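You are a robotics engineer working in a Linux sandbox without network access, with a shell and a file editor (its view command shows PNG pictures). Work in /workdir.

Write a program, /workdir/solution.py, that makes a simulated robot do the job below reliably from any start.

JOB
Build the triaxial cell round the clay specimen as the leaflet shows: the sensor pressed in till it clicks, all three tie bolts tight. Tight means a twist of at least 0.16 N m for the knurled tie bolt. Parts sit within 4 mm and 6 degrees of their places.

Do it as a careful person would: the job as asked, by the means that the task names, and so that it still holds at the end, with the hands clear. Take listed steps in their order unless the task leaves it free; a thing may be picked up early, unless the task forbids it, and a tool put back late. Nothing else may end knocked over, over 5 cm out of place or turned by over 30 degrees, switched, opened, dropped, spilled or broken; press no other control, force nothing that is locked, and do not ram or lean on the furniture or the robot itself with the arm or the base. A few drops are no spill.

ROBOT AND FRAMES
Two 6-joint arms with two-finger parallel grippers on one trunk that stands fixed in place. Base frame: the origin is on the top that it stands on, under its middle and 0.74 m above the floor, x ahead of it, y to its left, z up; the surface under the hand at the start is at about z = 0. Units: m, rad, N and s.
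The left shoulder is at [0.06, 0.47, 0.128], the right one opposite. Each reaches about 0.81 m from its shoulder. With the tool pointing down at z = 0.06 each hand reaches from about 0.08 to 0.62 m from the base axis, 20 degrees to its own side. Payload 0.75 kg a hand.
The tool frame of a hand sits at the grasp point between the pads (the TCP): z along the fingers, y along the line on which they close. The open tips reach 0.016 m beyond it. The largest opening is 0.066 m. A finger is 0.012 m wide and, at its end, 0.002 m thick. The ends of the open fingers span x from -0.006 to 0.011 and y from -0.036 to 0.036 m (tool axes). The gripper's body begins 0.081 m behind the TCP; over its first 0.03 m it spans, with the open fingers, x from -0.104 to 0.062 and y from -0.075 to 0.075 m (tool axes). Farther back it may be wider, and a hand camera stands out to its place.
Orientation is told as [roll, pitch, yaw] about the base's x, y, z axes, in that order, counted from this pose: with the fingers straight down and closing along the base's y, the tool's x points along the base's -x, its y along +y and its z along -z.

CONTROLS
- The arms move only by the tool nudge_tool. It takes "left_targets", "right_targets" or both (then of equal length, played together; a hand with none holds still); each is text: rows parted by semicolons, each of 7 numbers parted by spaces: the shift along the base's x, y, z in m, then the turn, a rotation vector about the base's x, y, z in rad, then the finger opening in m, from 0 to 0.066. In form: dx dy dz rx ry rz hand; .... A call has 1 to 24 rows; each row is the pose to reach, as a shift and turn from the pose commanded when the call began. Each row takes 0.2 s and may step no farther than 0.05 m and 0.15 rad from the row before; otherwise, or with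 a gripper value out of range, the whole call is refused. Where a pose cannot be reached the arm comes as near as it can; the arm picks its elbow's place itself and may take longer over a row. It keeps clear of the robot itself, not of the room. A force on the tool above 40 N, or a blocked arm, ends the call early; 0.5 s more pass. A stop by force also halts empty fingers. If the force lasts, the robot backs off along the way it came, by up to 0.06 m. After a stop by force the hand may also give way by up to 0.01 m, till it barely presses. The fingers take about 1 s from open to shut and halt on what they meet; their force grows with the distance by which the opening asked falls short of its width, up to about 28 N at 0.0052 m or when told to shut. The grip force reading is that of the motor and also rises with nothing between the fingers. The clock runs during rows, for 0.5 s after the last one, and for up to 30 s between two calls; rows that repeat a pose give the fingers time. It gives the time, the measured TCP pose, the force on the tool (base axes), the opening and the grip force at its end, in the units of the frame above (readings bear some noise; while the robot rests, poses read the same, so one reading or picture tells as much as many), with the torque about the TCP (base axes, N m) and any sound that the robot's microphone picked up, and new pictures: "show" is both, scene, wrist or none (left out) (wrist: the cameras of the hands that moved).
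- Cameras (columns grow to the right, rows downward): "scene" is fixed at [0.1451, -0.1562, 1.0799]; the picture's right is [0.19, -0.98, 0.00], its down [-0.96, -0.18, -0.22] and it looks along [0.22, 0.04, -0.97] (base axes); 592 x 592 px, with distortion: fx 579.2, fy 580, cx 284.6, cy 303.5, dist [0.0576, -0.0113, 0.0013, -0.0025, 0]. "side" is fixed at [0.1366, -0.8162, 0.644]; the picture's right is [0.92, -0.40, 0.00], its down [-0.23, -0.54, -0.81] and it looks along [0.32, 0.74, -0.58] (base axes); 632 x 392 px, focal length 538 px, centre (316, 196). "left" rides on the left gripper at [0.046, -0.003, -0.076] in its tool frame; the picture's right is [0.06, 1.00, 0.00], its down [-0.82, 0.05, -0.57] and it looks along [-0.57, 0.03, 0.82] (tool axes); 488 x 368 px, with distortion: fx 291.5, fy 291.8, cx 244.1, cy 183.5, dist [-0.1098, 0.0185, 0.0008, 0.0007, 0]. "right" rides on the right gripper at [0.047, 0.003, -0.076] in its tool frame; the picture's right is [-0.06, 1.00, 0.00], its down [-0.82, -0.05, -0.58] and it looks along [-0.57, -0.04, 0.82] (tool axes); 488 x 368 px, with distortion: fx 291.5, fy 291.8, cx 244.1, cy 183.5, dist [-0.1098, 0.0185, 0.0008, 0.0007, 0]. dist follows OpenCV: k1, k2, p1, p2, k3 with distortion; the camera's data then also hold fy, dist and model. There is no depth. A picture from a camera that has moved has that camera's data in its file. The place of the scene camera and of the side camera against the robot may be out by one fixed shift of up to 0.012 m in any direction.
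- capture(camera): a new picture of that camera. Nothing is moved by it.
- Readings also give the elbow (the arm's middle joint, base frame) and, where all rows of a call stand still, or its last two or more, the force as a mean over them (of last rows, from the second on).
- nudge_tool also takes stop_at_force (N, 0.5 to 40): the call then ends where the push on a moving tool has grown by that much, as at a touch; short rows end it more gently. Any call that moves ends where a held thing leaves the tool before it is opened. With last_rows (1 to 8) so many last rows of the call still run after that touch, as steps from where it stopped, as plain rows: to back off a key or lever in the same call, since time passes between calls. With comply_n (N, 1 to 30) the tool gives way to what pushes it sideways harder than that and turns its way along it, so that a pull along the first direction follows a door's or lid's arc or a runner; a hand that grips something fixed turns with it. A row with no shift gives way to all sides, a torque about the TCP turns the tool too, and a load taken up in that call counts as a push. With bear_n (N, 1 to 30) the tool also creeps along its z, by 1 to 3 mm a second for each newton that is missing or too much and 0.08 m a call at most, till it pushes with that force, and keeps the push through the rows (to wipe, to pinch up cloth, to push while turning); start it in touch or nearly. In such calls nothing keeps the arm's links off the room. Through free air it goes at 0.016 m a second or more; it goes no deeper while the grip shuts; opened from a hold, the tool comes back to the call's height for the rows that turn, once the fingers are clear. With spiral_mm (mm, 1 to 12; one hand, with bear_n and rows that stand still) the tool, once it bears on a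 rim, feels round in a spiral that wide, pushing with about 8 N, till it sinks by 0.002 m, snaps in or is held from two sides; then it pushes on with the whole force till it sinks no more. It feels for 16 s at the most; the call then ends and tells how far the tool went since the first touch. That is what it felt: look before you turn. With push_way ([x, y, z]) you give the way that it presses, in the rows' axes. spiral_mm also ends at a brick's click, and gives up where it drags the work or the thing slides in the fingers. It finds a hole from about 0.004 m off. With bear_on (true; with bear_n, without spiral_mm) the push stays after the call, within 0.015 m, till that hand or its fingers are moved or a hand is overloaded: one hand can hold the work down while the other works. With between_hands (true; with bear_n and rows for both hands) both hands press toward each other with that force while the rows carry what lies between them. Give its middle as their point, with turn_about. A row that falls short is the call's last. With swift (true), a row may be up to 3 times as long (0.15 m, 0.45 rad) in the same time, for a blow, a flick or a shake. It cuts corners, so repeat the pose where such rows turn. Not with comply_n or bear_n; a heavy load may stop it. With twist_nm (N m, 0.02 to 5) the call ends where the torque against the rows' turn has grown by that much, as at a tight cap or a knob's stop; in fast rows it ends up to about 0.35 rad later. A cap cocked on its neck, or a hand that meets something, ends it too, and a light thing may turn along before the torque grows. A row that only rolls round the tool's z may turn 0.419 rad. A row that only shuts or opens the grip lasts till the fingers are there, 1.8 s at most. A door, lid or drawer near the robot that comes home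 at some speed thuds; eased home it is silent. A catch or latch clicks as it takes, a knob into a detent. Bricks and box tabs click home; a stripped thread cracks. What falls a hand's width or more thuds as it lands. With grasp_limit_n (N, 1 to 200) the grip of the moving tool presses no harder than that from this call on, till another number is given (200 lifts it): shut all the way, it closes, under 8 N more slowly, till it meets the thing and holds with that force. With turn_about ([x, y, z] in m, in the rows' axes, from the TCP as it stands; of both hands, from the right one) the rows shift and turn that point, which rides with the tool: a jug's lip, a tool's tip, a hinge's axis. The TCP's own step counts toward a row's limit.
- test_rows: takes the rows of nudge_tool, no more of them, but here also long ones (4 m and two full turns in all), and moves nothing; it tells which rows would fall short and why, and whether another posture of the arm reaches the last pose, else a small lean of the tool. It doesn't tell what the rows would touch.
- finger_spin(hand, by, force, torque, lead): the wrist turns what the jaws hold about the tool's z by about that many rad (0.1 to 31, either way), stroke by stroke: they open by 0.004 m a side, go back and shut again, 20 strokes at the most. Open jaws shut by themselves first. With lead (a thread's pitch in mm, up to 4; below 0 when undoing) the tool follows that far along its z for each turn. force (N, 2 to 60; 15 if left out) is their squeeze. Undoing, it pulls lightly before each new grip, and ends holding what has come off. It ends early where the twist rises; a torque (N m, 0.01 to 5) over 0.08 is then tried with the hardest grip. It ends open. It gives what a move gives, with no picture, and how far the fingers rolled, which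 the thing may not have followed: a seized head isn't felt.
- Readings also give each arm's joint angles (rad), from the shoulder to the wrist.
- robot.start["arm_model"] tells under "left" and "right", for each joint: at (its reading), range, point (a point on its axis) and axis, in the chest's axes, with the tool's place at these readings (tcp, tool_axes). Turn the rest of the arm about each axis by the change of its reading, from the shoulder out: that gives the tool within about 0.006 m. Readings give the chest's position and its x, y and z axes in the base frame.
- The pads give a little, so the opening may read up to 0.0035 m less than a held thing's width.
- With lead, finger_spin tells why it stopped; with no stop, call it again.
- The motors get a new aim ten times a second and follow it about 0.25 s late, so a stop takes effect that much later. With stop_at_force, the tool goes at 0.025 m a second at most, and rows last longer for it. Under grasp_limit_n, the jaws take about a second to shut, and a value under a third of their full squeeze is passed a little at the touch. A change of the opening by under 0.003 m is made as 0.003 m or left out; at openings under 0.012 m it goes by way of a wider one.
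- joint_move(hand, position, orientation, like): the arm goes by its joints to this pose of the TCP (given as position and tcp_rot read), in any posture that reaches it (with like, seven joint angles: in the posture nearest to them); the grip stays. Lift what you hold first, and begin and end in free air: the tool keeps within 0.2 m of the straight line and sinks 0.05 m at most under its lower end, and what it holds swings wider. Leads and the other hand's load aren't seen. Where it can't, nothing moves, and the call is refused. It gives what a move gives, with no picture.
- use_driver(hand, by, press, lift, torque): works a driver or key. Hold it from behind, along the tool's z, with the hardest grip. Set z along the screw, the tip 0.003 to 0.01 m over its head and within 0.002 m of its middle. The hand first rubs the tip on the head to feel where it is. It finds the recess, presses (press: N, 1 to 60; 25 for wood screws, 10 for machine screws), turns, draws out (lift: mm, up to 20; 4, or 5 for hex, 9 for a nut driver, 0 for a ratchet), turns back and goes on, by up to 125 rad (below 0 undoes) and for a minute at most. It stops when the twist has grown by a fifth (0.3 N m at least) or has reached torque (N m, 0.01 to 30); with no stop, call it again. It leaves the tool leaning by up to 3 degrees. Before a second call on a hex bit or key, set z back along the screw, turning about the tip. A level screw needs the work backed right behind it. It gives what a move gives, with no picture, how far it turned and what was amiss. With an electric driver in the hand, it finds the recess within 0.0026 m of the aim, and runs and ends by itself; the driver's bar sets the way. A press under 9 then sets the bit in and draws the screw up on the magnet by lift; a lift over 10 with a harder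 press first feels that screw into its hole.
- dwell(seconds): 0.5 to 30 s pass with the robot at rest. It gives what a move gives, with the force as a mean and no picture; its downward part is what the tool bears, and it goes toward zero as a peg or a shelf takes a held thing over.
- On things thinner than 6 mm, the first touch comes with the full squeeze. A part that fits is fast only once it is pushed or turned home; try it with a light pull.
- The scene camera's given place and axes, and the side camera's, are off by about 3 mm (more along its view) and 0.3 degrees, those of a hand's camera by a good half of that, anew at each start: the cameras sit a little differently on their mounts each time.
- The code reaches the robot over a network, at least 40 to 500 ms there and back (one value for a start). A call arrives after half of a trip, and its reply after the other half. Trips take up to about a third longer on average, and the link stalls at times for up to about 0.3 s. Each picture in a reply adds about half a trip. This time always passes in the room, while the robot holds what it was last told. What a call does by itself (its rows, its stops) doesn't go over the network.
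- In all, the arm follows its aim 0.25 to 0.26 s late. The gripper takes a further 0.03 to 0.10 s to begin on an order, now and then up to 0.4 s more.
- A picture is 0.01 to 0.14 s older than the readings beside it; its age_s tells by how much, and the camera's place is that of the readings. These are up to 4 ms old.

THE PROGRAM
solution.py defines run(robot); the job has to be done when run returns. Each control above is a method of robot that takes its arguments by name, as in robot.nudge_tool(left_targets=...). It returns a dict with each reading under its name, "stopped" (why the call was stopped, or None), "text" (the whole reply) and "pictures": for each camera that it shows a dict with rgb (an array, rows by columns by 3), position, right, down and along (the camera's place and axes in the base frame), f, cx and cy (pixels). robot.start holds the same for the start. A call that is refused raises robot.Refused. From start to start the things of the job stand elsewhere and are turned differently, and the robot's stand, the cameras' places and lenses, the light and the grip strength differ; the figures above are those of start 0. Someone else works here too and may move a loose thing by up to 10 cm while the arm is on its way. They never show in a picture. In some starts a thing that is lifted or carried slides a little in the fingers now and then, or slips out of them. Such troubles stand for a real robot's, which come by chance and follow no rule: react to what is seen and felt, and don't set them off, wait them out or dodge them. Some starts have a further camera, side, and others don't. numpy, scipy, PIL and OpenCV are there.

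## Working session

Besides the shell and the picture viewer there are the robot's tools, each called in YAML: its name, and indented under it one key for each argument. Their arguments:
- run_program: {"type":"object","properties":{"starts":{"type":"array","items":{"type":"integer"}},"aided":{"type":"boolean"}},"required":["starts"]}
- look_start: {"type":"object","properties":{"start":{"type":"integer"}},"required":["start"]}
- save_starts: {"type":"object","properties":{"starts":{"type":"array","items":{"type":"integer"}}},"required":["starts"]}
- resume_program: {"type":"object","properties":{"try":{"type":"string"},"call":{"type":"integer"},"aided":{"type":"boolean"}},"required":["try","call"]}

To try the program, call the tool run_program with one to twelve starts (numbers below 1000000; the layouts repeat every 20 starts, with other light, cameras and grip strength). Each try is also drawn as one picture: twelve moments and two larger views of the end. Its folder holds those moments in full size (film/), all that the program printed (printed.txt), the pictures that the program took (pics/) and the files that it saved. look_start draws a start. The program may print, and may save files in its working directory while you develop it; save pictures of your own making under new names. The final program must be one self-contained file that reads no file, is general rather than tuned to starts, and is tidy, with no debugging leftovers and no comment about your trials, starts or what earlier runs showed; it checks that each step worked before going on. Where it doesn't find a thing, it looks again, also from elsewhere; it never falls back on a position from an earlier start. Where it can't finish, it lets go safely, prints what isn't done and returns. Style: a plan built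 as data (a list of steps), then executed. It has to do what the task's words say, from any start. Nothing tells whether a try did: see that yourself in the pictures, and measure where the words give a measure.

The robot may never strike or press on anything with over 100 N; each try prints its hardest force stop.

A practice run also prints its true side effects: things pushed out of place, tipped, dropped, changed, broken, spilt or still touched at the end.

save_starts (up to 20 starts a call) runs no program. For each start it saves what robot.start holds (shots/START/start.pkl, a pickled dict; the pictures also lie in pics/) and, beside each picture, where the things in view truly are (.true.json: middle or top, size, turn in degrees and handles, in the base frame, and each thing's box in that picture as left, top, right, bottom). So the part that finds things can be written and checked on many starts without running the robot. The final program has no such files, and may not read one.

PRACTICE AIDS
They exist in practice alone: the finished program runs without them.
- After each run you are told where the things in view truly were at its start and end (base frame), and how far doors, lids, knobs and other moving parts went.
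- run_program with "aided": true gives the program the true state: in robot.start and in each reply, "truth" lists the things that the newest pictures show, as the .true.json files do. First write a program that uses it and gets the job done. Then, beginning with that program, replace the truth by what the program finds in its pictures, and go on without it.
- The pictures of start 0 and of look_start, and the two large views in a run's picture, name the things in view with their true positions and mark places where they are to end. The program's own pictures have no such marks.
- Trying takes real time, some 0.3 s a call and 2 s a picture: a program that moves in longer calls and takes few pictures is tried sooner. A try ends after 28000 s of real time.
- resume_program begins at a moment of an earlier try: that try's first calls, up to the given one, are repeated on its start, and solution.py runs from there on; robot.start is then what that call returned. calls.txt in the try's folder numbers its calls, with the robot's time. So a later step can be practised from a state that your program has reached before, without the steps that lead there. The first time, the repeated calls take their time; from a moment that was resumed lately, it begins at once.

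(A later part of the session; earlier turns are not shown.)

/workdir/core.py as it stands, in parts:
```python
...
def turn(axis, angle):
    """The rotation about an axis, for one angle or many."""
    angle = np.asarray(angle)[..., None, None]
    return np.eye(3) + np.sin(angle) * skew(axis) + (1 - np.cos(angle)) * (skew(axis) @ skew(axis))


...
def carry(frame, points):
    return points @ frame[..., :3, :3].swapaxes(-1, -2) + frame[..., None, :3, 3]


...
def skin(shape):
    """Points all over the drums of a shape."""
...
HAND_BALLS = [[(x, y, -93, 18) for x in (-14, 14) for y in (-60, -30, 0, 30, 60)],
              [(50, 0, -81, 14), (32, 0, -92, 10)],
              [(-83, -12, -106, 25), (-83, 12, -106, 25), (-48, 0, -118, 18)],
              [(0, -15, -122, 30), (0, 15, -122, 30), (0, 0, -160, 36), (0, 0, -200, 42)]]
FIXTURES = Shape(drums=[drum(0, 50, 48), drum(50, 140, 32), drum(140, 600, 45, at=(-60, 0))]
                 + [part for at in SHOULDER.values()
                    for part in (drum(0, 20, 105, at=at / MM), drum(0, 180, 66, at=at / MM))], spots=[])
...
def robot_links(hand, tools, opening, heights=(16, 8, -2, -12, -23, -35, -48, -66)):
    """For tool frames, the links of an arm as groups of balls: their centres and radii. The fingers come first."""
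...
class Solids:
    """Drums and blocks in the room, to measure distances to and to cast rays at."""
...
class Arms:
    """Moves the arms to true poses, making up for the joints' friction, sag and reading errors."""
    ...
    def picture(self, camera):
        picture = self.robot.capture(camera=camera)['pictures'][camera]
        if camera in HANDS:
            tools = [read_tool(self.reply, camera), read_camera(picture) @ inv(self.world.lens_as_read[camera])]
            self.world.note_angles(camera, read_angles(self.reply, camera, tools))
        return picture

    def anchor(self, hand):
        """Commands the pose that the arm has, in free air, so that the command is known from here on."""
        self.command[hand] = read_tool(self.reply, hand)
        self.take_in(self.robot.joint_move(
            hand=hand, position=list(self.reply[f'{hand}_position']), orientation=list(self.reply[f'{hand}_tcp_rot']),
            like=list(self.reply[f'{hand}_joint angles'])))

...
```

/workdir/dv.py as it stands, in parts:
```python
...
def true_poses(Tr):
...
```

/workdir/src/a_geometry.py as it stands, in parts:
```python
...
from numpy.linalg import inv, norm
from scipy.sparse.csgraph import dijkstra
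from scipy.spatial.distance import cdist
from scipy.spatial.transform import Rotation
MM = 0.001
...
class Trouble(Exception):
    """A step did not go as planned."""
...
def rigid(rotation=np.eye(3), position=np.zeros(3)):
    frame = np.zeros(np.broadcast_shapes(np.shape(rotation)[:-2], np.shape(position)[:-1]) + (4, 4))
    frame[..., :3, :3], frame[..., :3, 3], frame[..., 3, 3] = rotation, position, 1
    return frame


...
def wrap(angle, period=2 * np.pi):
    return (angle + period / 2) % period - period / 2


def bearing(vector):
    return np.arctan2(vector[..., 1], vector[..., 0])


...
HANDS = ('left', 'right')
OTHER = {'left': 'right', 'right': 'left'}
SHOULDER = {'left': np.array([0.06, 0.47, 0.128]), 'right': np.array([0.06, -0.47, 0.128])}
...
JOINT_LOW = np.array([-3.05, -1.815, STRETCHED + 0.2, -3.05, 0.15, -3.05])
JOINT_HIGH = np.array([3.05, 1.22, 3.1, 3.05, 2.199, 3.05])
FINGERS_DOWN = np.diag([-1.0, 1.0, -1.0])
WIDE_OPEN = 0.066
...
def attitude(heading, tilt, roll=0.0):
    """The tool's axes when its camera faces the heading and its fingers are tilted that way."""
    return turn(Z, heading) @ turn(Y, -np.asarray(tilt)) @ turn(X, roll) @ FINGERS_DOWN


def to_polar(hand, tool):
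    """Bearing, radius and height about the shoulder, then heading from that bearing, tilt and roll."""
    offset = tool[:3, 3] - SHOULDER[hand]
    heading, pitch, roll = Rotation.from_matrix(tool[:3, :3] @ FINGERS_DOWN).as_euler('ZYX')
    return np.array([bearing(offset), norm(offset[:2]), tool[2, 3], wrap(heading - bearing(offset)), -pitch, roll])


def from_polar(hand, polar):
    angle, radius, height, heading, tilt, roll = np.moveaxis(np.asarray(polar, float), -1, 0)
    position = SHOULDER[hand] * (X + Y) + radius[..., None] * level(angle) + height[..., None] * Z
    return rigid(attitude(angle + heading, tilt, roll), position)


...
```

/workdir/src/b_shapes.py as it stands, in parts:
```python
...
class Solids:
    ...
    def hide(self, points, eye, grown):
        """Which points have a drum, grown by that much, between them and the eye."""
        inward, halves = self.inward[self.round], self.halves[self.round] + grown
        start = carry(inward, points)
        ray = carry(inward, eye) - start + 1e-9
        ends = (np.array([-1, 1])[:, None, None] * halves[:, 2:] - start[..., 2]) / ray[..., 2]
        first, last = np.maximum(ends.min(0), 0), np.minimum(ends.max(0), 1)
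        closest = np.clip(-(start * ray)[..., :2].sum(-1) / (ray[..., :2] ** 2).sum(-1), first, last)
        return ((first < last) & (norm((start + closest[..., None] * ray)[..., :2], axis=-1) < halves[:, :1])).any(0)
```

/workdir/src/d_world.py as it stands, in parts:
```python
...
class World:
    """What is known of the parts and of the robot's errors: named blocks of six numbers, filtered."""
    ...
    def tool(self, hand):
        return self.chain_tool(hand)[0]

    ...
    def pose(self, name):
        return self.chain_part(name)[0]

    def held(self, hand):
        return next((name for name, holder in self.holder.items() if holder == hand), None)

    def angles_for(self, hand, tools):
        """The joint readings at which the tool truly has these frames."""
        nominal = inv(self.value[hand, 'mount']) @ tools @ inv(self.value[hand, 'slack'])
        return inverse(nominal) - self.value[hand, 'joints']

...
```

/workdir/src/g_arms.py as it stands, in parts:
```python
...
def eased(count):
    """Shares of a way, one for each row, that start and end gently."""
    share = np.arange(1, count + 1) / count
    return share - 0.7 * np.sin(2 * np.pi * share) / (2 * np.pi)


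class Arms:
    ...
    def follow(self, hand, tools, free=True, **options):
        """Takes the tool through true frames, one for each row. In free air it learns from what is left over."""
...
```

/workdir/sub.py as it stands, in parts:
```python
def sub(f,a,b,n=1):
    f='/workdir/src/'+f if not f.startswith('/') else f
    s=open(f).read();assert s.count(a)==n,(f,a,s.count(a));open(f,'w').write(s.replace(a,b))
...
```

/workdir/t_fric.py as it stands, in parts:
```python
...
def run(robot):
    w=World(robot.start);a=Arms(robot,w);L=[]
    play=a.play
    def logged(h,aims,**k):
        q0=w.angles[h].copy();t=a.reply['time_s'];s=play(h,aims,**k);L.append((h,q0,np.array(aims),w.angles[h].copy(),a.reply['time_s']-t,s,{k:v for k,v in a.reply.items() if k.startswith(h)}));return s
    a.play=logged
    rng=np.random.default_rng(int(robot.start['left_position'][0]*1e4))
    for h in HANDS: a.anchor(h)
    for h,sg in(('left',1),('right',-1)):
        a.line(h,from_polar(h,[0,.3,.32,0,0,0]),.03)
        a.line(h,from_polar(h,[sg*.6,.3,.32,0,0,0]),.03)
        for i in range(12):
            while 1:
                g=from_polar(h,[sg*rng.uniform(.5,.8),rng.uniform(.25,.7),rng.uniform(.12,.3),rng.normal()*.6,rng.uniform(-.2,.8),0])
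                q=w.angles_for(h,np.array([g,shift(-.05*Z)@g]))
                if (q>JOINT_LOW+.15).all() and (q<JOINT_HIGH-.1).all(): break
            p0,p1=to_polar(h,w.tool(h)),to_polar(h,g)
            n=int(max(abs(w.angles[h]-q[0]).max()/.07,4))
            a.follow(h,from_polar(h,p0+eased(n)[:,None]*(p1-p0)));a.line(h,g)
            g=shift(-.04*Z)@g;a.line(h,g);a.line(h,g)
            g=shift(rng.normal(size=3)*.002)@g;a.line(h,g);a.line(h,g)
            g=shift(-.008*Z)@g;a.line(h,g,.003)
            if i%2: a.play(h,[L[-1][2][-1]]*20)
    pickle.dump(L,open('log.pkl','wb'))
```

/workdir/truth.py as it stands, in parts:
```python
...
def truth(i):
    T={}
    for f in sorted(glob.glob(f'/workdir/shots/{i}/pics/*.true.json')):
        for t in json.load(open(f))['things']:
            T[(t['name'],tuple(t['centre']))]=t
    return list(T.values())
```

```bash
cd /workdir && cat src/e_eyes.py src/g_arms.py; cat t.py dv.py truth.py mont.py sub.py build.py
```

```text
# ---------------------------------------------------------------- following and finding the parts

TABLE_LOW, TABLE_HIGH = np.array([-0.06, -0.62]), np.array([0.78, 0.58])
FIXED = ('base', 'rack', 'leaflet')
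LEEWAY = spread(1.0, 8)
Sighting = namedtuple('Sighting', 'merit pose fit')


def table_grid(step, low=TABLE_LOW, high=TABLE_HIGH):
    x, y = np.meshgrid(*(np.arange(first, last, step) for first, last in zip(low, high)))
    return np.c_[x.ravel(), y.ravel(), np.zeros(x.size)]


def lying_frame(shape):
    """A turned part at rest on its side, with its axis along x."""
    ends = np.array([(height, part.radius) for part in shape.drums for height in (part.low, part.high)])
    middle = (ends[:, 0].min() + ends[:, 0].max()) / 2
    slopes = np.linspace(-0.12, 0.12, 49)[:, None]
    heights = (ends[:, 1] * np.cos(slopes) - (ends[:, 0] - middle) * np.sin(slopes)).max(1)
    return rigid(turn(Y, np.pi / 2 - slopes[heights.argmin(), 0]), heights.min() * Z) @ shift(-middle * Z)


def resting_frames(shape, lying):
    """The ways in which a shape may rest, each with its first spot over the origin."""
    rest = lying_frame(shape) if lying else np.eye(4)
    rest = shift(-carry(rest, shape.spots[0].point)[0] * (X + Y)) @ rest
    sector = 2 * np.pi / (1 if lying else shape.symmetry or 360)
    return rigid(turn(Z, np.arange(0, sector - 1e-3, np.radians(10 if lying else 4)))) @ rest


def resting_spread(pose, millimetres, milliradians, tipping=1.0):
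    """The doubt in a resting part's pose, in its own axes: along the table and about the vertical, little else."""
    upward = np.abs(pose[2, :3])
    return spread(millimetres * (1 - upward ** 2) + 0.15, milliradians * upward ** 2 + tipping)


class Eyes:
    """Takes pictures and puts what they show into the filter."""

    def __init__(self, world, arms):
        self.world, self.arms = world, arms
        self.table_colour = {}

    def view(self, camera):
        world, view = self.world, View(camera, self.arms.picture(camera))
        inward = inv(world.camera(camera))
        for hand in HANDS:
            links = robot_links(hand, world.tool(hand), world.opening[hand], np.arange(16, -72, -4))
            for centres, radii in links[:2] if hand == camera else links:
                view.block_out(carry(inward, centres), radii, 6 if hand == camera else 3)
        grid = table_grid(0.012, (0.05, -0.55), (0.55, 0.45))
        rays = carry(inward, grid)
        rays = rays[view.shows(rays) & (norm(rays, axis=1) < 2.2 * world.camera(camera)[2, 3])]
        rays = rays[~self.screens(view).hide(rays, np.zeros(3), 8 * MM)]
        if len(rays) > 40:
            self.table_colour[camera] = np.median(view.at(view.colours, view.project(rays)), axis=0)
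        view.table = self.table_colour.setdefault(camera, np.median(view.colours, axis=(0, 1)))
        return view

    def screens(self, view, but=None):
        inward = inv(self.world.camera(view.camera))
        return Solids([(FIXTURES, inward)] + [(shape, inward @ self.world.pose(name))
                                              for name, shape in self.world.shape.items() if name != but and not shape.clear])

    def take_in(self, view, name, fit):
        def miss_and_slope():
            frame, slope = self.world.seen_from(view.camera, name)
            return log6(inv(frame) @ fit.frame), slope
        self.world.update(miss_and_slope, fit.weight, fit.pull)

    def track(self, view, name, leeway=LEEWAY):
        """Refines a part from a picture. Says True if it is there, False if it is not, None if it cannot be seen."""
        world = self.world
        guess, slope = world.seen_from(view.camera, name)
        cov = slope @ world.cov @ slope.T
        fit = Fitter(view, world.shape[name], self.screens(view, name)).fit(guess, cov + np.diag(leeway ** 2))
        if fit is None:
            return None
        if fit.support < 0.5 or fit.colour < 0.15:
            return False
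        pull = fit.weight @ log6(inv(guess) @ fit.frame) + fit.pull
        weight = fit.weight + np.diag(leeway ** -2) / 100
        if pull @ np.linalg.solve(weight + weight @ cov @ weight, pull) > 30:
            if fit.support < 0.62 or fit.count < 30:
                return False
            if name in FIXED and view.camera in HANDS:
                world.loosen((view.camera, 'slack'), 2 * SLACK)
            else:
                world.loosen(name, np.abs(log6(inv(guess) @ fit.frame)))
        self.take_in(view, name, fit)
        return True

    def look(self, camera):
        """A picture, and for each known part whether it was seen in its place."""
        view = self.view(camera)
        view.seen = {name: self.track(view, name) for name in SHAPES if name in self.world.shape and name != 'leaflet'}
        return view

    def free_cells(self, name, cells):
        """Those places on the table or the rack's plate where a loose part could rest."""
        world = self.world
        if 'leaflet' in world.shape and name != 'leaflet':
            x, y, _ = carry(inv(world.pose('leaflet')), cells).T
            cells = cells[(y < -0.005) | (np.abs(x) > 0.215 + 0.2 * y)]
        if 'rack' in world.shape:
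            on_rack = Solids([(RACK, world.pose('rack'))]).distance(cells + 4 * MM * Z) < 0
            cells = cells + RACK_TOP * MM * np.outer(on_rack, Z)
        others = Solids([(FIXTURES, np.eye(4))] + [(shape, world.pose(other)) for other, shape in world.shape.items()
                                                   if other != name and not world.holder[other]])
        return cells[others.distance(cells + 12 * MM * Z, 0.02) > 6 * MM]

    def likely_poses(self, view, name, lying, near=None, most=6):
        """The resting poses at which the spots of a part best have their colours."""
        shape, inward = SHAPES[name], inv(self.world.camera(view.camera))
        rests, step = resting_frames(shape, lying), 3 * MM * (3 if name == 'leaflet' else 1)
        offsets = carry(rests, np.array([spot.point for spot in shape.spots]))
        cells = self.free_cells(name, table_grid(step) if near is None else table_grid(step, near[:2] - 0.14, near[:2] + 0.14))
        points = carry(inward, cells + offsets[0, 0])
        first = view.likeness(shape.spots[0].colour, view.project(points)) * view.shows(points)
        cell, rest = np.flatnonzero(first > 0.25), np.arange(len(rests))
        cell, rest = np.repeat(cell, len(rest)), np.tile(rest, len(cell))
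        lost = 1 - first[cell]
        for k, spot in enumerate(shape.spots[1:], 1):
            points = carry(inward, cells[cell] + offsets[rest, k])
            lost = lost + np.where(view.shows(points), 1 - view.likeness(spot.colour, view.project(points)), 0.5)
            keep = lost < 0.55 * k + 1
            cell, rest, lost = cell[keep], rest[keep], lost[keep]
        poses = []
        while len(cell) and len(poses) < most:
            best = lost.argmin()
            poses.append((1 - lost[best] / len(shape.spots), shift(cells[cell[best]]) @ rests[rest[best]]))
            keep = norm(cells[cell] - cells[cell[best]], axis=1) > 4 * step
            cell, rest, lost = cell[keep], rest[keep], lost[keep]
        return poses

    def sightings(self, view, name, lying, near=None):
        """Where a picture may show a part, the likeliest first."""
        fitter, eye = Fitter(view, SHAPES[name], self.screens(view, name)), self.world.camera(view.camera)
        found = []
        for likeness, pose in self.likely_poses(view, name, lying, near):
            doubt = resting_spread(pose, 9 if name == 'leaflet' else 3, 50) + spread(0.004 / MM * eye[2, 3], 3)
            fit = fitter.fit(inv(eye) @ pose, np.diag(doubt ** 2))
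            if fit:
                found.append(Sighting(likeness * fit.support * min(1, fit.count / 25), pose, fit))
        return sorted(found, key=lambda sighting: -sighting.merit)

    def find(self, view, name, ways, near=None, least=0.4):
        """Looks for a part, upright or lying as the ways allow, and enters it anew if it is there."""
        found = [sighting for lying in ways for sighting in self.sightings(view, name, lying, near)[:1]]
        best = max(found, key=lambda sighting: sighting.merit, default=None)
        if best is None or best.merit < least:
            return False
        self.world.add(name, SHAPES[name], best.pose, resting_spread(best.pose, 25, 150 if SHAPES[name].symmetry or lean(best.pose) > 1 else 0))
        self.take_in(view, name, best.fit)
        return True


# ---------------------------------------------------------------- driving the arms

SAG_PER_TORQUE = np.array([0, 2.95, 1.4, 9.5, 7.0, 0]) / 1000
FRICTION_BAND = np.array([2.2, 8.5, 8.0, 2.6, 3.2, 2.8]) / 1000
BAND_PER_TORQUE = np.array([0, 1.35, 0, 0, 0, 0]) / 1000
AIM_SCATTER = np.array([1.5, 1.8, 2.5, 2.5, 2.7, 3.2]) / 1000
ROW_SHIFT, ROW_TURN, ROWS_PER_CALL = 0.048, 0.145, 24


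def weight_torques(angles):
    """What the arm's own weight asks of each joint."""
    tool, motions = forward(angles)
    elbow = turn(Z, angles[0]) @ turn(Y, angles[1]) @ UPPER_ARM
    wrist, hand = carry(tool, np.array([-HAND_LENGTH * Z, [-0.01, 0, -0.115]]))
    torques = np.zeros(6)
    for centre, weight, joints in ((0.6 * elbow, 7.85, 2), ((elbow + wrist) / 2, 8.34, 4), (hand, 9.81, 6)):
        torques[:joints] -= weight * (motions[:3] - skew(centre) @ motions[3:])[2, :joints]
    return torques


def gap(first, second):
    """How far apart two frames lie, and by how much they are turned."""
    step = log6(inv(first) @ second)
    return norm(step[:3]), norm(step[3:])


def eased(count):
    """Shares of a way, one for each row, that start and end gently."""
    share = np.arange(1, count + 1) / count
    return share - 0.7 * np.sin(2 * np.pi * share) / (2 * np.pi)


class Arms:
    """Moves the arms to true poses, making up for the joints' friction, sag and reading errors."""

    def __init__(self, robot, world):
        self.robot, self.world, self.reply = robot, world, robot.start
        self.command = {hand: read_tool(robot.start, hand) for hand in HANDS}
        self.jaws = dict.fromkeys(HANDS, WIDE_OPEN)
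        self.trim = {hand: np.zeros(6) for hand in HANDS}

    def take_in(self, reply):
        self.reply = reply
        for hand in HANDS:
            self.world.note_angles(hand, read_angles(reply, hand, [read_tool(reply, hand)]))
            self.world.opening[hand] = reply[f'{hand}_opening']
        return reply

    def picture(self, camera):
        picture = self.robot.capture(camera=camera)['pictures'][camera]
        if camera in HANDS:
            tools = [read_tool(self.reply, camera), read_camera(picture) @ inv(self.world.lens_as_read[camera])]
            self.world.note_angles(camera, read_angles(self.reply, camera, tools))
        return picture

    def anchor(self, hand):
        """Commands the pose that the arm has, in free air, so that the command is known from here on."""
        self.command[hand] = read_tool(self.reply, hand)
        self.take_in(self.robot.joint_move(
            hand=hand, position=list(self.reply[f'{hand}_position']), orientation=list(self.reply[f'{hand}_tcp_rot']),
            like=list(self.reply[f'{hand}_joint angles'])))

    def send(self, hand, frames, **options):
        """Plays commanded frames as rows; says why they were cut short, if they were."""
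        for first in range(0, len(frames), ROWS_PER_CALL):
            chunk, origin = frames[first:first + ROWS_PER_CALL], self.command[hand]
            rows = [np.r_[frame[:3, 3] - origin[:3, 3], log6(frame @ inv(origin))[3:], self.jaws[hand]] for frame in chunk]
            text = ';'.join(' '.join(f'{number:.6f}' for number in row) for row in rows)
            reply = self.take_in(self.robot.nudge_tool(**{f'{hand}_targets': text}, **options))
            if reply['stopped'] or 'out of reach' in reply['text']:
                self.command[hand] = shift(SHOULDER[hand]) @ forward(self.world.angles[hand])[0]
                return reply['stopped'] or 'out of reach'
            self.command[hand] = chunk[-1]
        return None

    def play(self, hand, aims, **options):
        """Plays commanded joint angles, with rows put in where a step would be too long."""
        frames = [self.command[hand]]
        for aim in aims:
            last, frame = frames[-1], shift(SHOULDER[hand]) @ forward(aim)[0]
            count = int(np.max(np.divide(gap(last, frame), (ROW_SHIFT, ROW_TURN)))) + 1
            frames += [last @ exp6(log6(inv(last) @ frame) * (k + 1) / count) for k in range(count)]
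        return self.send(hand, frames[1:], **options)

    def follow(self, hand, tools, free=True, **options):
        """Takes the tool through true frames, one for each row. In free air it learns from what is left over."""
        path = np.vstack([self.world.angles[hand], self.world.angles_for(hand, np.array(tools))])
        steps = np.diff(path, axis=0)
        way = np.clip(steps / 0.0005, -1, 1) * (np.ptp(path, axis=0) > 0.0012)
        torques = np.array([weight_torques(angles) for angles in path])
        rest = path - SAG_PER_TORQUE * torques + self.trim[hand]
        push = way * (FRICTION_BAND + BAND_PER_TORQUE * np.abs(torques[1:]))
        aims = [rest[0] + push[0]] if len(steps) > 1 else []
        stopped = self.play(hand, aims + list(rest[1:] + push) + [rest[-1] + push[-1]] * 2 + [rest[-1]], **options)
        if free and not stopped:
            left_over = np.clip(path[-1] - self.world.angles[hand], -0.015, 0.015) * np.abs(way[-1])
            self.trim[hand] += np.where(np.abs(left_over) > 2.2 * AIM_SCATTER, 0.6, 0.25) * left_over
        return stopped

    def line(self, hand, goal, step=0.012, **options):
        """Goes to a frame in a straight line, by about that much in each row."""
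        start = self.world.tool(hand)
        way = log6(inv(start) @ goal)
        count = int(max(norm(way[:3]) / step, norm(way[3:]) / 0.07)) + 1
        return self.follow(hand, [start @ exp6(way * share) for share in eased(count)], **options)

    def settle(self, hand, goal, point=np.zeros(3), within=0.5 * MM, tries=4):
        """Corrects the arm in free air till a point that rides with the tool is where the goal puts it."""
        for _ in range(tries):
            off = inv(goal) @ self.world.tool(hand)
            if norm(carry(off, point)[0] - point) < within and norm(off[:3, 3]) < 2 * within:
                return
            self.line(hand, goal, step=0.006)

    def grip(self, hand, opening, **options):
        self.jaws[hand] = opening
        return self.send(hand, [self.command[hand]] * 2, **options)
from dv import *
import sys
ims=[]
for i in range(20):
    st=pickle.load(open(f'shots/{i}/start.pkl','rb'));w=World(st);e=Eyes(w,Still(st['pictures']));v=e.view('scene');TP=true_poses(truth(i));o=[];t=time.time()
    for n in ['leaflet']+[n for n in SHAPES if n!='leaflet' and 'bolt' not in n]:
        S=e.sightings(v,n,n=='sensor')
        if not S: o.append(n[:4]+' -');continue
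        d=norm(err(n,S[0].pose,TP)[:2]);o.append('%s %d%s'%(n[:4],S[0].merit*100,'' if d<25 else '!' if d==d else '?'))
        if d<25 or n=='leaflet': e.find(v,n,[n=='sensor'],least=.1)
    print(i,'%.1fs'%(time.time()-t),' | '.join(o));ims.append(draw(v,w))
mont(ims[:6],'v/a.png',3,1)
"""offline helpers"""
import os;os.environ['OPENBLAS_NUM_THREADS']='1'
from core import *
import core,pickle,time,json,glob
from mont import mont
from truth import truth
np.set_printoptions(precision=1,suppress=True,linewidth=200)
NM={'triaxial cell base':'base','porous stone':'stone','clay specimen':'clay','loading cap':'cap','clear tube':'tube','head plate':'head','loading ram':'ram','pressure sensor':'sensor','knurled tie bolt':'bolt','bolt rack':'rack','leaflet':'leaflet'}
def true_poses(Tr):
    out={};cnt={}
    for t in Tr:
        if t['name'] not in NM: continue
        k=NM[t['name']];R=turn(Z,np.radians(t['yaw']));p=np.array(t['centre'],float)
        if k=='sensor': R=R@turn(X,np.pi/2)
        else: p[2]=t['foot_top_z'][0]
        if k=='base': p=p+R@[0,.0265,0]
        if k=='rack': p=p+R@[0,.042,0]
        if k=='leaflet': p=p+R@[0,-.0965,0]
        if k in('stone','bolt'): cnt[k]=cnt.get(k,0)+1;k+=' %d'%cnt[k]
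        out[k]=rigid(R,p)
    return out
def err(name,pose,TP):
    c=[(norm((pose-M)[:2,3]),M) for k,M in TP.items() if k.split()[0]==name.split()[0]]
    if not c: return np.full(4,np.nan)
    M=min(c,key=lambda c:c[0])[1];s=SHAPES[name].symmetry
    yaw=wrap(bearing(pose[:3,2])-bearing(M[:3,2])) if name=='sensor' else wrap(bearing(pose[:3,0])-bearing(M[:3,0]),2*np.pi/s) if s else 0
    return np.r_[(pose-M)[:3,3]*1000,np.degrees(yaw)]
def draw(view,world,sc=1,eyes=None):
    im=cv2.resize(view.rgb[...,::-1].astype(np.uint8),None,fx=sc,fy=sc,interpolation=cv2.INTER_CUBIC);e=eyes or Eyes(world,None)
    for n in world.shape:
        fr=world.seen_from(view.camera,n)[0];o=Fitter(view,world.shape[n],e.screens(view,n)).visible(fr)
        col={True:(0,255,0),False:(0,0,255),None:(255,0,255)}[getattr(view,'seen',{}).get(n,True)]
        for u in view.project(carry(fr,o.points)): cv2.circle(im,tuple(np.round(((u+.5)*sc-.5)*16).astype(int)),10,col,-1,cv2.LINE_AA,4)
    return im
class Still:
    def __init__(s,pics): s.pics=pics
    def picture(s,c): return s.pics[c]
import json,glob
def truth(i):
    T={}
    for f in sorted(glob.glob(f'/workdir/shots/{i}/pics/*.true.json')):
        for t in json.load(open(f))['things']:
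            T[(t['name'],tuple(t['centre']))]=t
    return list(T.values())
import sys,cv2,numpy as np,os
def mont(files,out,cols=3,scale=1.0,labels=None):
    ims=[]
    for k,f in enumerate(files):
        im=cv2.imread(f) if isinstance(f,str) else f
        if scale!=1: im=cv2.resize(im,None,fx=scale,fy=scale,interpolation=cv2.INTER_CUBIC if scale>1 else cv2.INTER_AREA)
        im=np.ascontiguousarray(im)
        lab=labels[k] if labels else (os.path.basename(f)[:-4] if isinstance(f,str) else str(k))
        cv2.putText(im,lab,(4,14),0,0.5,(0,255,255),1)
        ims.append(im)
    H=max(i.shape[0] for i in ims);W=max(i.shape[1] for i in ims)
    ims=[np.pad(i,((0,H-i.shape[0]),(0,W-i.shape[1]),(0,0))) for i in ims]
    while len(ims)%cols: ims.append(ims[0]*0)
    cv2.imwrite(out,np.vstack([np.hstack(ims[i:i+cols]) for i in range(0,len(ims),cols)]))
if __name__=='__main__':
    mont(sys.argv[4:],sys.argv[1],int(sys.argv[2]),float(sys.argv[3]))
def sub(f,a,b,n=1):
    f='/workdir/src/'+f if not f.startswith('/') else f
    s=open(f).read();assert s.count(a)==n,(f,a,s.count(a));open(f,'w').write(s.replace(a,b))
def cut(f,a,b,new):
    """replace from a up to (not including) b"""
    f='/workdir/src/'+f if not f.startswith('/') else f
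    s=open(f).read();assert s.count(a)==1,(f,a,s.count(a));i=s.index(a);j=s.index(b,i) if b else len(s);open(f,'w').write(s[:i]+new+s[j:])
"""build.py [dev-tail.py]: joins src/* into solution.py"""
import sys,glob
src=''.join(open(f).read() for f in sorted(glob.glob('/workdir/src/[a-z]_*.py')))
open('/workdir/core.py','w').write(src)
for f in sys.argv[1:]: src+='\n\n'+open(f).read()
open('/workdir/solution.py','w').write(src)
compile(src,'solution.py','exec')
```

```bash
cd /workdir && python3 - <<'E'
from sub import *
sub('b_shapes.py',"ray = carry(inward, eye) - start + 1e-9","ray = carry(inward, eye[None]) - start + 1e-9")
E
python3 build.py && timeout 500 python3 t.py
```

```text
0 13.2s leaf 82? | base 55 | rack 58 | head 65 | clay - | sens 67 | ston 96 | ston 95 | cap 85 | tube 61 | ram 53!
1 12.8s leaf 78? | base 58 | rack 50 | head 78 | clay 94 | sens 69 | ston 76 | ston 33! | cap 95 | tube 7! | ram 49!
2 13.2s leaf 82 | base 60 | rack 63 | head 71 | clay 87 | sens 84 | ston 95 | ston 95 | cap 95 | tube 45 | ram 36!
3 12.1s leaf 72! | base 62 | rack 65 | head 25! | clay 87 | sens 81 | ston 73 | ston 65 | cap 79 | tube 47 | ram 40!
4 12.5s leaf 67 | base 52 | rack 57 | head 48 | clay 80 | sens 74 | ston 96 | ston 81 | cap 79 | tube 44 | ram 38!
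5 10.9s leaf 68 | base 62 | rack 29! | head 64 | clay 89 | sens 78 | ston 87 | ston 80 | cap 86 | tube 53 | ram 39!
6 11.5s leaf 73? | base 55 | rack 51 | head 13! | clay 88 | sens 63 | ston 52! | ston 52! | cap 87 | tube 42 | ram 63
7 5.5s leaf 43! | base 14! | rack 56 | head 1! | clay - | sens 19! | ston 53! | ston 53! | cap 29! | tube 14! | ram 31!
8 8.7s leaf 66 | base 12! | rack 56 | head 59 | clay 86 | sens 61 | ston 95 | ston 82 | cap 31! | tube 45 | ram 45
9 9.9s leaf 38! | base 51 | rack 20! | head 63 | clay 87 | sens 20! | ston 87 | ston 75 | cap 85 | tube 52 | ram 33!
10 11.4s leaf 79 | base 58 | rack 55 | head 73 | clay 78 | sens 74 | ston 78 | ston 29! | cap 96 | tube 46 | ram 58
11 12.1s leaf 72 | base 65 | rack 48 | head 72 | clay 91 | sens 78 | ston 93 | ston 43! | cap 42 | tube 43 | ram 54
12 11.3s leaf 78? | base 60 | rack 13! | head 64 | clay 83 | sens 22! | ston 96 | ston 93 | cap 92 | tube 3! | ram 25!
13 4.7s leaf 47! | base 15! | rack 61! | head 32! | clay - | sens 25! | ston 60! | ston 60! | cap 42! | tube 1! | ram 37!
14 7.0s leaf 75 | base 62! | rack 25! | head 79 | clay 95 | sens 20! | ston 96! | ston 96! | cap 84 | tube 15! | ram 50!
15 12.4s leaf 79? | base 63 | rack 60? | head 64 | clay 58 | sens 73 | ston 84 | ston 55! | cap 25! | tube 46 | ram 56
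16 12.0s leaf 72 | base 49 | rack 60 | head 63 | clay 89 | sens 70 | ston 95 | ston 46 | cap 91 | tube 32 | ram 36!
17 9.2s leaf 80 | base 34! | rack 50 | head 53 | clay 81 | sens 22! | ston 97 | ston 53! | cap 96 | tube 49 | ram 39!
18 11.3s leaf 72 | base 65 | rack 69 | head 78 | clay 84 | sens 57 | ston 87 | ston 64 | cap 87 | tube 5! | ram 42!
19 12.8s leaf 74 | base 64 | rack 69 | head 68 | clay 88 | sens 79 | ston 83 | ston 78 | cap 91 | tube 46 | ram 36!
```

View /workdir/start0/pics/000_scene.png

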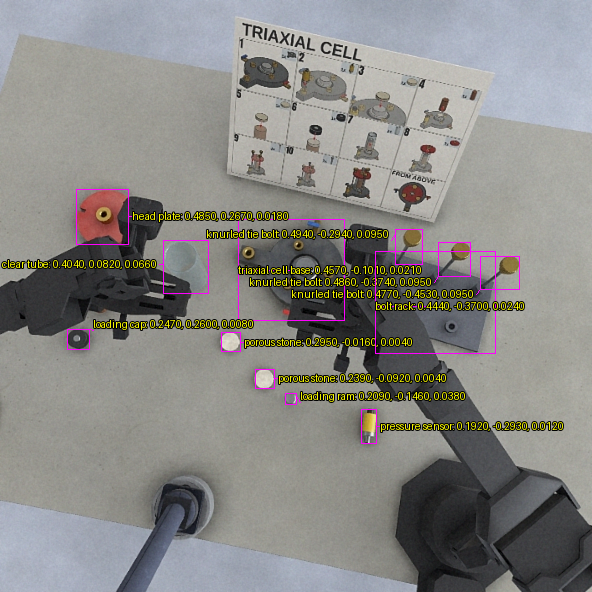

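View /workdir/start0/pics/000_side.png

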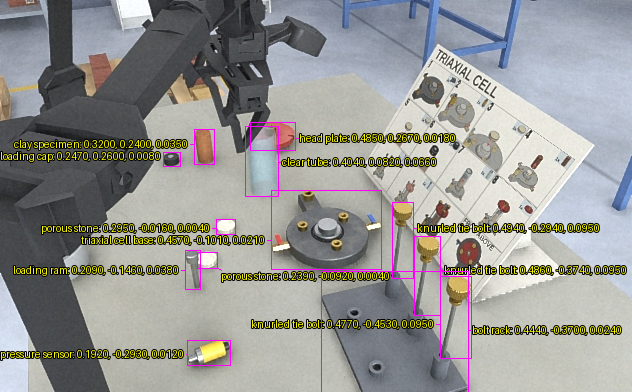

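```bash
cd /workdir && cat > src/f_planner.py <<'E'


# ---------------------------------------------------------------- choosing poses and ways

BODY_MARGIN, ARM_MARGIN, WAY_MARGIN = 5 * MM, 12 * MM, 20 * MM
LINE_OF_SIGHT = np.array([0, -0.15, 1]) / np.hypot(0.15, 1)


def polar_length(steps):
    """A measure of how long steps in polar coordinates take."""
    return norm(steps * [0.4, 1, 1, 0.12, 0.2, 0.2], axis=-1)


def polar_path(corners, count=None):
    """Poses along straight legs: evenly spread for checking or, given their count, eased at both ends."""
    marks = np.r_[0, np.cumsum(polar_length(np.diff(corners, axis=0)) + 1e-9)]
    along = marks[-1] * (eased(count) if count else np.linspace(0, 1, int(marks[-1] / 0.015) + 2))
    return np.transpose([np.interp(along, marks, column) for column in np.transpose(corners)]), along


class Planner:
    """Tells which poses an arm can take, and finds ways between them."""

    def __init__(self, world):
        self.world = world

    def ease(self, hand, tools):
        """How far, in rad, the nearest joint is from its end."""
        angles = self.world.angles_for(hand, tools)
        return np.minimum(angles - JOINT_LOW, JOINT_HIGH - angles).min(-1)

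    def balls(self, hand, tools=None):
        """An arm and its load as centres and radii, where it is or at these tool frames."""
        world, load = self.world, self.world.held(hand)
        tools = world.tool(hand)[None] if tools is None else tools
        links = robot_links(hand, tools, world.opening[hand])
        if load:
            points = carry(tools @ world.value[load], skin(world.shape[load]))
            links.append((points, np.zeros(points.shape[1])))
        return (np.vstack([centres.reshape(-1, 3) for centres, _ in links]),
                np.concatenate([np.tile(radii, len(tools)) for _, radii in links]))

    def clearance(self, hand, tools, opening, ignore=(), other_arm=None, table=True):
        """For each tool frame, the room that the arm and its load have; the bulkier links are asked for more."""
        world, load = self.world, self.world.held(hand)
        solids = Solids([(FIXTURES, np.eye(4))] + [(shape, world.pose(name)) for name, shape in world.shape.items()
                                                   if name not in ignore and not world.holder[name]])
        links = robot_links(hand, tools, opening)
        margins = [0, 0] + [BODY_MARGIN] * len(HAND_BALLS) + [ARM_MARGIN] * 2
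        if load and load not in ignore:
            links.append((carry(tools @ world.value[load], skin(world.shape[load])), 0))
            margins.append(0)
        room = np.full(tools.shape[:-2], 0.06)
        for (centres, radii), margin in zip(links, margins):
            distance = solids.distance(centres)
            if table or margin:
                distance = np.minimum(distance, centres[..., 2])
            if other_arm:
                apart = (cdist(centres.reshape(-1, 3), other_arm[0]) - other_arm[1]).min(1)
                distance = np.minimum(distance, apart.reshape(distance.shape) - ARM_MARGIN)
            room = np.minimum(room, (distance - radii).min(-1) - margin)
        return room

    def route(self, hand, goal):
        """The shortest of many ways up, across and down that keeps clear, as corners in polar coordinates."""
        world, other_arm = self.world, self.balls(OTHER[hand])
        start, end = to_polar(hand, world.tool(hand)), to_polar(hand, goal)
        ways = [np.array([start, end])]
        for height in np.arange(min(start[2], end[2]), 0.45, 0.04):
            for pull_first, pull_last, turn_early in itertools.product((0, 0.07, 0.16, 0.26), (0, 0.07, 0.16, 0.26), (0, 1, 2)):
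                first, last = start.copy(), end.copy()
                first[1:3] = max(start[1] - pull_first, 0.2), max(start[2], height)
                last[1:3] = max(end[1] - pull_last, 0.2), max(end[2], height)
                if turn_early:
                    first[3:] = last[3:] = (end if turn_early == 1 else start)[3:]
                ways.append(np.array([start, first, last, end]))
        ways.sort(key=lambda corners: polar_length(np.diff(corners, axis=0)).sum())
        ends = from_polar(hand, [start, end])
        end_room = self.clearance(hand, ends, world.opening[hand], other_arm=other_arm) - 1.5 * MM
        least_ease = min(self.ease(hand, ends).min() - 0.01, 0.03)
        blocked = np.zeros((0, 6))
        for corners in ways:
            polars, along = polar_path(corners)
            if len(blocked) and polar_length(polars[:, None] - blocked).min() < 0.008:
                continue
            tools = from_polar(hand, polars)
            if self.ease(hand, tools).min() < least_ease or np.abs(np.diff(world.angles_for(hand, tools), axis=0)).max() > 0.3:
                continue
            wanted = np.minimum(np.minimum(end_room[0] + 0.2 * along, end_room[1] + 0.2 * (along[-1] - along)), WAY_MARGIN)
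            short = wanted - self.clearance(hand, tools, world.opening[hand], other_arm=other_arm)
            if short.max() <= 0:
                return corners
            blocked = np.vstack([blocked, polars[short > 8 * MM]])
        raise Trouble(f'the {hand} arm has no clear way')

    def viewpoints(self, hand, target, distances, lowest=0.0):
        """Tool frames in reach from which the hand's camera looks at a point."""
        headings, tilts, distances = (grid.ravel() for grid in np.meshgrid(
            np.radians(np.arange(0, 360, 15)), np.radians(np.arange(-30, 41, 10)), distances))
        eye, axes = self.world.value[hand, 'lens'], attitude(headings, tilts)
        sights = eye[:3, 3] + distances[:, None] * (eye[:3, :3] @ LINE_OF_SIGHT)
        tools = rigid(axes, target - np.einsum('nij,nj->ni', axes, sights))
        radius = norm((tools[:, :3, 3] - SHOULDER[hand])[:, :2], axis=1)
        return tools[(self.ease(hand, tools) > 0.1) & (tools[:, 2, 3] > lowest) & (radius > 0.2)]

    def first_clear(self, hand, tools, costs, other_arm, room=WAY_MARGIN + 5 * MM):
        """The cheapest of these tool frames that has room, or None."""
        order = np.argsort(costs)
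        for batch in np.array_split(order, len(order) // 20 + 1):
            clear = self.clearance(hand, tools[batch], WIDE_OPEN, other_arm=other_arm) > room if len(batch) else []
            if np.any(clear):
                return tools[batch[clear][0]]
        return None
E
python3 - <<'E'
from sub import *
sub('a_geometry.py','''    offset = tool[:3, 3] - SHOULDER[hand]
    heading, pitch, roll = Rotation.from_matrix(tool[:3, :3] @ FINGERS_DOWN).as_euler('ZYX')
    return np.array([bearing(offset), norm(offset[:2]), tool[2, 3], wrap(heading - bearing(offset)), -pitch, roll])
''','''    offset = tool[..., :3, 3] - SHOULDER[hand]
    heading, pitch, roll = Rotation.from_matrix(tool[..., :3, :3] @ FINGERS_DOWN).as_euler('ZYX').T
    return np.stack([bearing(offset), norm(offset[..., :2], axis=-1), tool[..., 2, 3],
                     wrap(heading - bearing(offset)), -pitch, roll], -1)
''')
sub('a_geometry.py',"from scipy.sparse.csgraph import dijkstra\n","")
sub('g_arms.py','''    def settle(''','''    def travel(self, hand, corners, step=0.03):
        """Goes along a route."""
        polars, _ = polar_path(corners, int(polar_length(np.diff(corners, axis=0)).sum() / step) + 2)
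        return self.follow(hand, from_polar(hand, polars))

    def settle(''')
E
python3 - <<'E'
from dv import *
P=[]
for i in range(20):
    st=pickle.load(open(f'shots/{i}/start.pkl','rb'));TP=true_poses(truth(i))
    print(i,np.array(st['left_position'])*1000,np.array(st['right_position'])*1000,TP['base'][:2,3]*1000,np.degrees(bearing(TP['base'][:3,0])).round(),'side' in st['pictures'],np.array(st['pictures']['scene']['position'])*1000)
    P+=[(k,*M[:2,3]) for k,M in TP.items()]
im=np.full((800,1300,3),255,np.uint8)
for k,x,y in P: cv2.putText(im,k[:2],(int(650-y*1000)-6,int(750-x*1000)+4),0,.4,(0,0,200) if k in('base','rack','leaflet') else (0,0,0))
for h in HANDS: cv2.circle(im,(int(650-SHOULDER[h][1]*1000),int(750-60)),100,(0,0,0))
cv2.circle(im,(650,750),48,(0,0,0))
cv2.imwrite('v/a.png',im)
E
```

```text
0 [280.5  75.6 281.3] [ 293.8 -198.5  305.5] [ 455.2 -127.4] 176.0 True [ 145.1 -156.2 1079.9]
1 [315.1 162.8 281.4] [ 271.  -104.   281.2] [386.4 -34.2] -84.0 True [ 166.   251.4 1088.4]
2 [272.2 100.7 281.8] [ 305.1 -181.2  281.7] [439.9 -66.5] -78.0 True [ 138.9  -56.  1129.7]
3 [320.1 152.5 281.6] [ 272.4 -100.   281.4] [387.4 -96.8] -96.0 True [ 732.9  -29.1 1473.1]
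4 [281.9  70.1 281.6] [ 314.8 -163.   281.7] [ 359.5 -100. ] -90.0 True [ -29.9 -116.1 1432.5]
5 [294.  198.1 282.3] [277.1 -86.1 281.4] [355.5 -51.9] -92.0 True [-179.3  -13.4 1363. ]
6 [315.2 163.5 282.2] [277.  -87.8 281.1] [472.2 -10.6] 4.0 True [  47.4 -119.4 1409.4]
7 [317.1 158.2 282.1] [272.4 -99.7 281.4] [346.9 -25.1] -110.0 True [  66.7   25.8 1139.5]
8 [258.5 131.9 316.7] [282.2 -67.4 281.1] [264.1 -58.2] -171.0 True [  65.  -332.1 1080.4]
9 [280.4  75.4 280.8] [ 314.  -163.3  282. ] [390.5 -94.5] -91.0 True [ -69.1 -226.9 1077. ]
10 [274.5  94.5 281.8] [ 312.  -168.2  281.7] [ 359.5 -100. ] -90.0 True [  59.1  -11.7 1080.1]
11 [330.  129.8 281.5] [ 323.5 -145.6  282.3] [323.4 -89.2] -84.0 True [ 329.8   21.6 1102.3]
12 [327.9 134.9 281.8] [ 270.2 -105.4  281.5] [338.5 -80.1] -88.0 True [ 105.9  188.  1053. ]
13 [273.8  96.9 281.4] [ 310.5 -170.6  282.2] [306.4 -38.8] -94.0 True [  64.9 -380.9 1077.3]
14 [327.4 135.3 281.4] [ 327.4 -135.1  282. ] [192.6  -2.2] 84.0 True [ 494.7  283.8 1368.9]
15 [298.8 190.7 282.7] [ 359.4 -679.9  270.7] [227.2  -8.3] -82.0 True [  82.1 -309.3 1203.8]
16 [318.7 156.3 281.8] [ 315.9 -161.   281.6] [365.5 -89. ] -90.0 True [ 102.8  -87.  1068.4]
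17 [282.1  69.  281.4] [ 326.1 -139.2  281.6] [ 380.  -104.5] 180.0 True [ 204.2   27.  1079. ]
18 [315.6 162.5 282.2] [275.7 -90.7 281.4] [201.2 -74.4] 176.0 True [  90.1  274.3 1144.4]
19 [294.1 197.4 282.9] [ 329.1 -130.5  281.4] [450.4 -49.3] -95.0 True [ 555.3 -170.8 1079. ]
```

View /workdir/v/a.png

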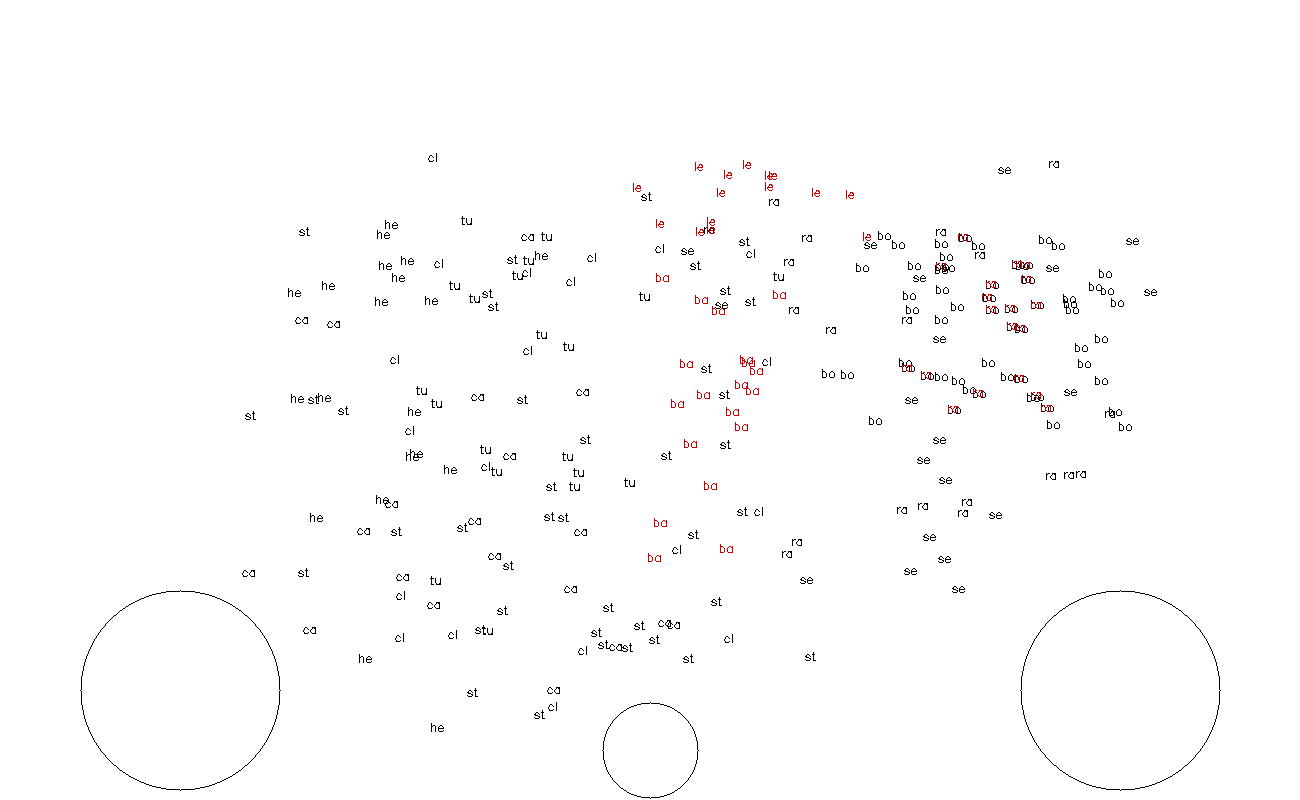

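```bash
cd /workdir && df -h . | tail -1 && ls runs runs/003_start1 runs/003_start1/pics | head -40 && head -5 runs/003_start1/calls.txt && python3 - <<'E'
from truth import truth
for t in truth(0)[:3]: print(t)
E
```

```text
/dev/vda        252G  2.0G   80G   3% /
runs:
002_start0
003_start1
003_start16
003_start7
004_start3
005_start6
006_start4
007_start4
007_start9
008_start4
009_start4

runs/003_start1:
calls.txt
film
film.png
log.pkl
pics
printed.txt
solution.py

runs/003_start1/pics:
000_left.json
000_left.png
000_right.json
000_right.png
000_scene.json
000_scene.png
000_side.json
000_side.png
004_scene.json
004_scene.png
008_right.json
008_right.png
015_right.json
015_right.png
018_right.json
018_right.png
022_right.json
1 3.0 s nudge_tool
2 6.5 s nudge_tool
3 6.7 s capture
4 10.0 s nudge_tool
5 11.7 s dwell
{'name': 'triaxial cell base', 'centre': [0.457, -0.101, 0.021], 'size': [0.208, 0.203, 0.042], 'yaw': 176.0, 'tilt': 0, 'foot_top_z': [0.0, 0.042], 'box': [271, 190, 381, 269]}
{'name': 'porous stone', 'centre': [0.239, -0.092, 0.004], 'size': [0.035, 0.035, 0.008], 'yaw': 119.0, 'tilt': 0, 'foot_top_z': [0.0, 0.008], 'box': [197, 252, 217, 268]}
{'name': 'clay specimen', 'centre': [0.32, 0.24, 0.035], 'size': [0.035, 0.035, 0.07], 'yaw': -28.0, 'tilt': 0, 'foot_top_z': [0.0, 0.07], 'box': [194, 129, 214, 164]}
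```

```bash
cd /workdir && mkdir -p tails && cat > tails/log.py <<'E'
import pickle as _pk, time as _time
class Logged:
    def __init__(s, robot, n0=0):
        s.robot, s.start, s.Refused, s.log, s.n = robot, robot.start, robot.Refused, [], n0
        s.log.append((n0, 'start', {}, s.strip(robot.start)))
    def strip(s, r):
        r = dict(r); r['pictures'] = {c: {k: v for k, v in p.items() if k != 'rgb'} for c, p in r.get('pictures', {}).items()}
        return r
    def __getattr__(s, name):
        def call(**kw):
            s.n += 1
            r = getattr(s.robot, name)(**kw)
            s.log.append((s.n, name, kw, s.strip(r)))
            return r
        return call
    def dump(s):
        _pk.dump(s.log, open('log.pkl', 'wb'))
E
cat > tails/sweep.py <<'E'
SWEEP = [('base', 0, 10), ('base', 50, -10), ('base', -50, 0), ((0.46, 0.12), 0, 10), ((0.45, 0.34), 20, 0),
         ((0.2, 0.27), 70, -10), ((0.13, 0.1), -20, 0)]
def run(robot):
    robot = Logged(robot)
    try:
        world = World(robot.start); arms = Arms(robot, world); planner = Planner(world)
        t = [t for t in robot.start['truth'] if t['name'] == 'triaxial cell base'][0]
        base = np.array(t['centre']) + turn(Z, np.radians(t['yaw'])) @ [0, .0265, 0]
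        def park(hand):
            side = np.sign(SHOULDER[hand][1])
            arms.travel(hand, planner.route(hand, from_polar(hand, [side * 0.6, 0.24, 0.3, 0, 0, 0])), 0.04)
        for hand in HANDS:
            arms.anchor(hand)
        for hand in HANDS:
            park(hand)
        arms.picture('scene')
        for hand in HANDS:
            side = np.sign(SHOULDER[hand][1])
            for target, heading, tilt in SWEEP:
                target = base if target == 'base' else np.array([target[0], side * target[1], 0.02])
                tools = planner.viewpoints(hand, target, np.array([0.3, 0.36, 0.42]), 0.23)
                polars = to_polar(hand, tools)
                cost = np.abs(polars[:, 3] - side * np.radians(heading)) + 2 * np.abs(polars[:, 4] - np.radians(tilt)) + 4 * polars[:, 2]
                goal = planner.first_clear(hand, tools, cost, planner.balls(OTHER[hand]))
                if goal is None:
                    print('none', hand, target); continue
                stopped = arms.travel(hand, planner.route(hand, goal), 0.04)
                if stopped: print(stopped)
                robot.log.append((robot.n, 'goal', dict(hand=hand, angles=world.angles_for(hand, goal), got=world.angles[hand]), {}))
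                arms.picture(hand)
            park(hand)
    finally:
        robot.dump()
E
python3 build.py tails/log.py tails/sweep.py
```

```text
(no output)
```

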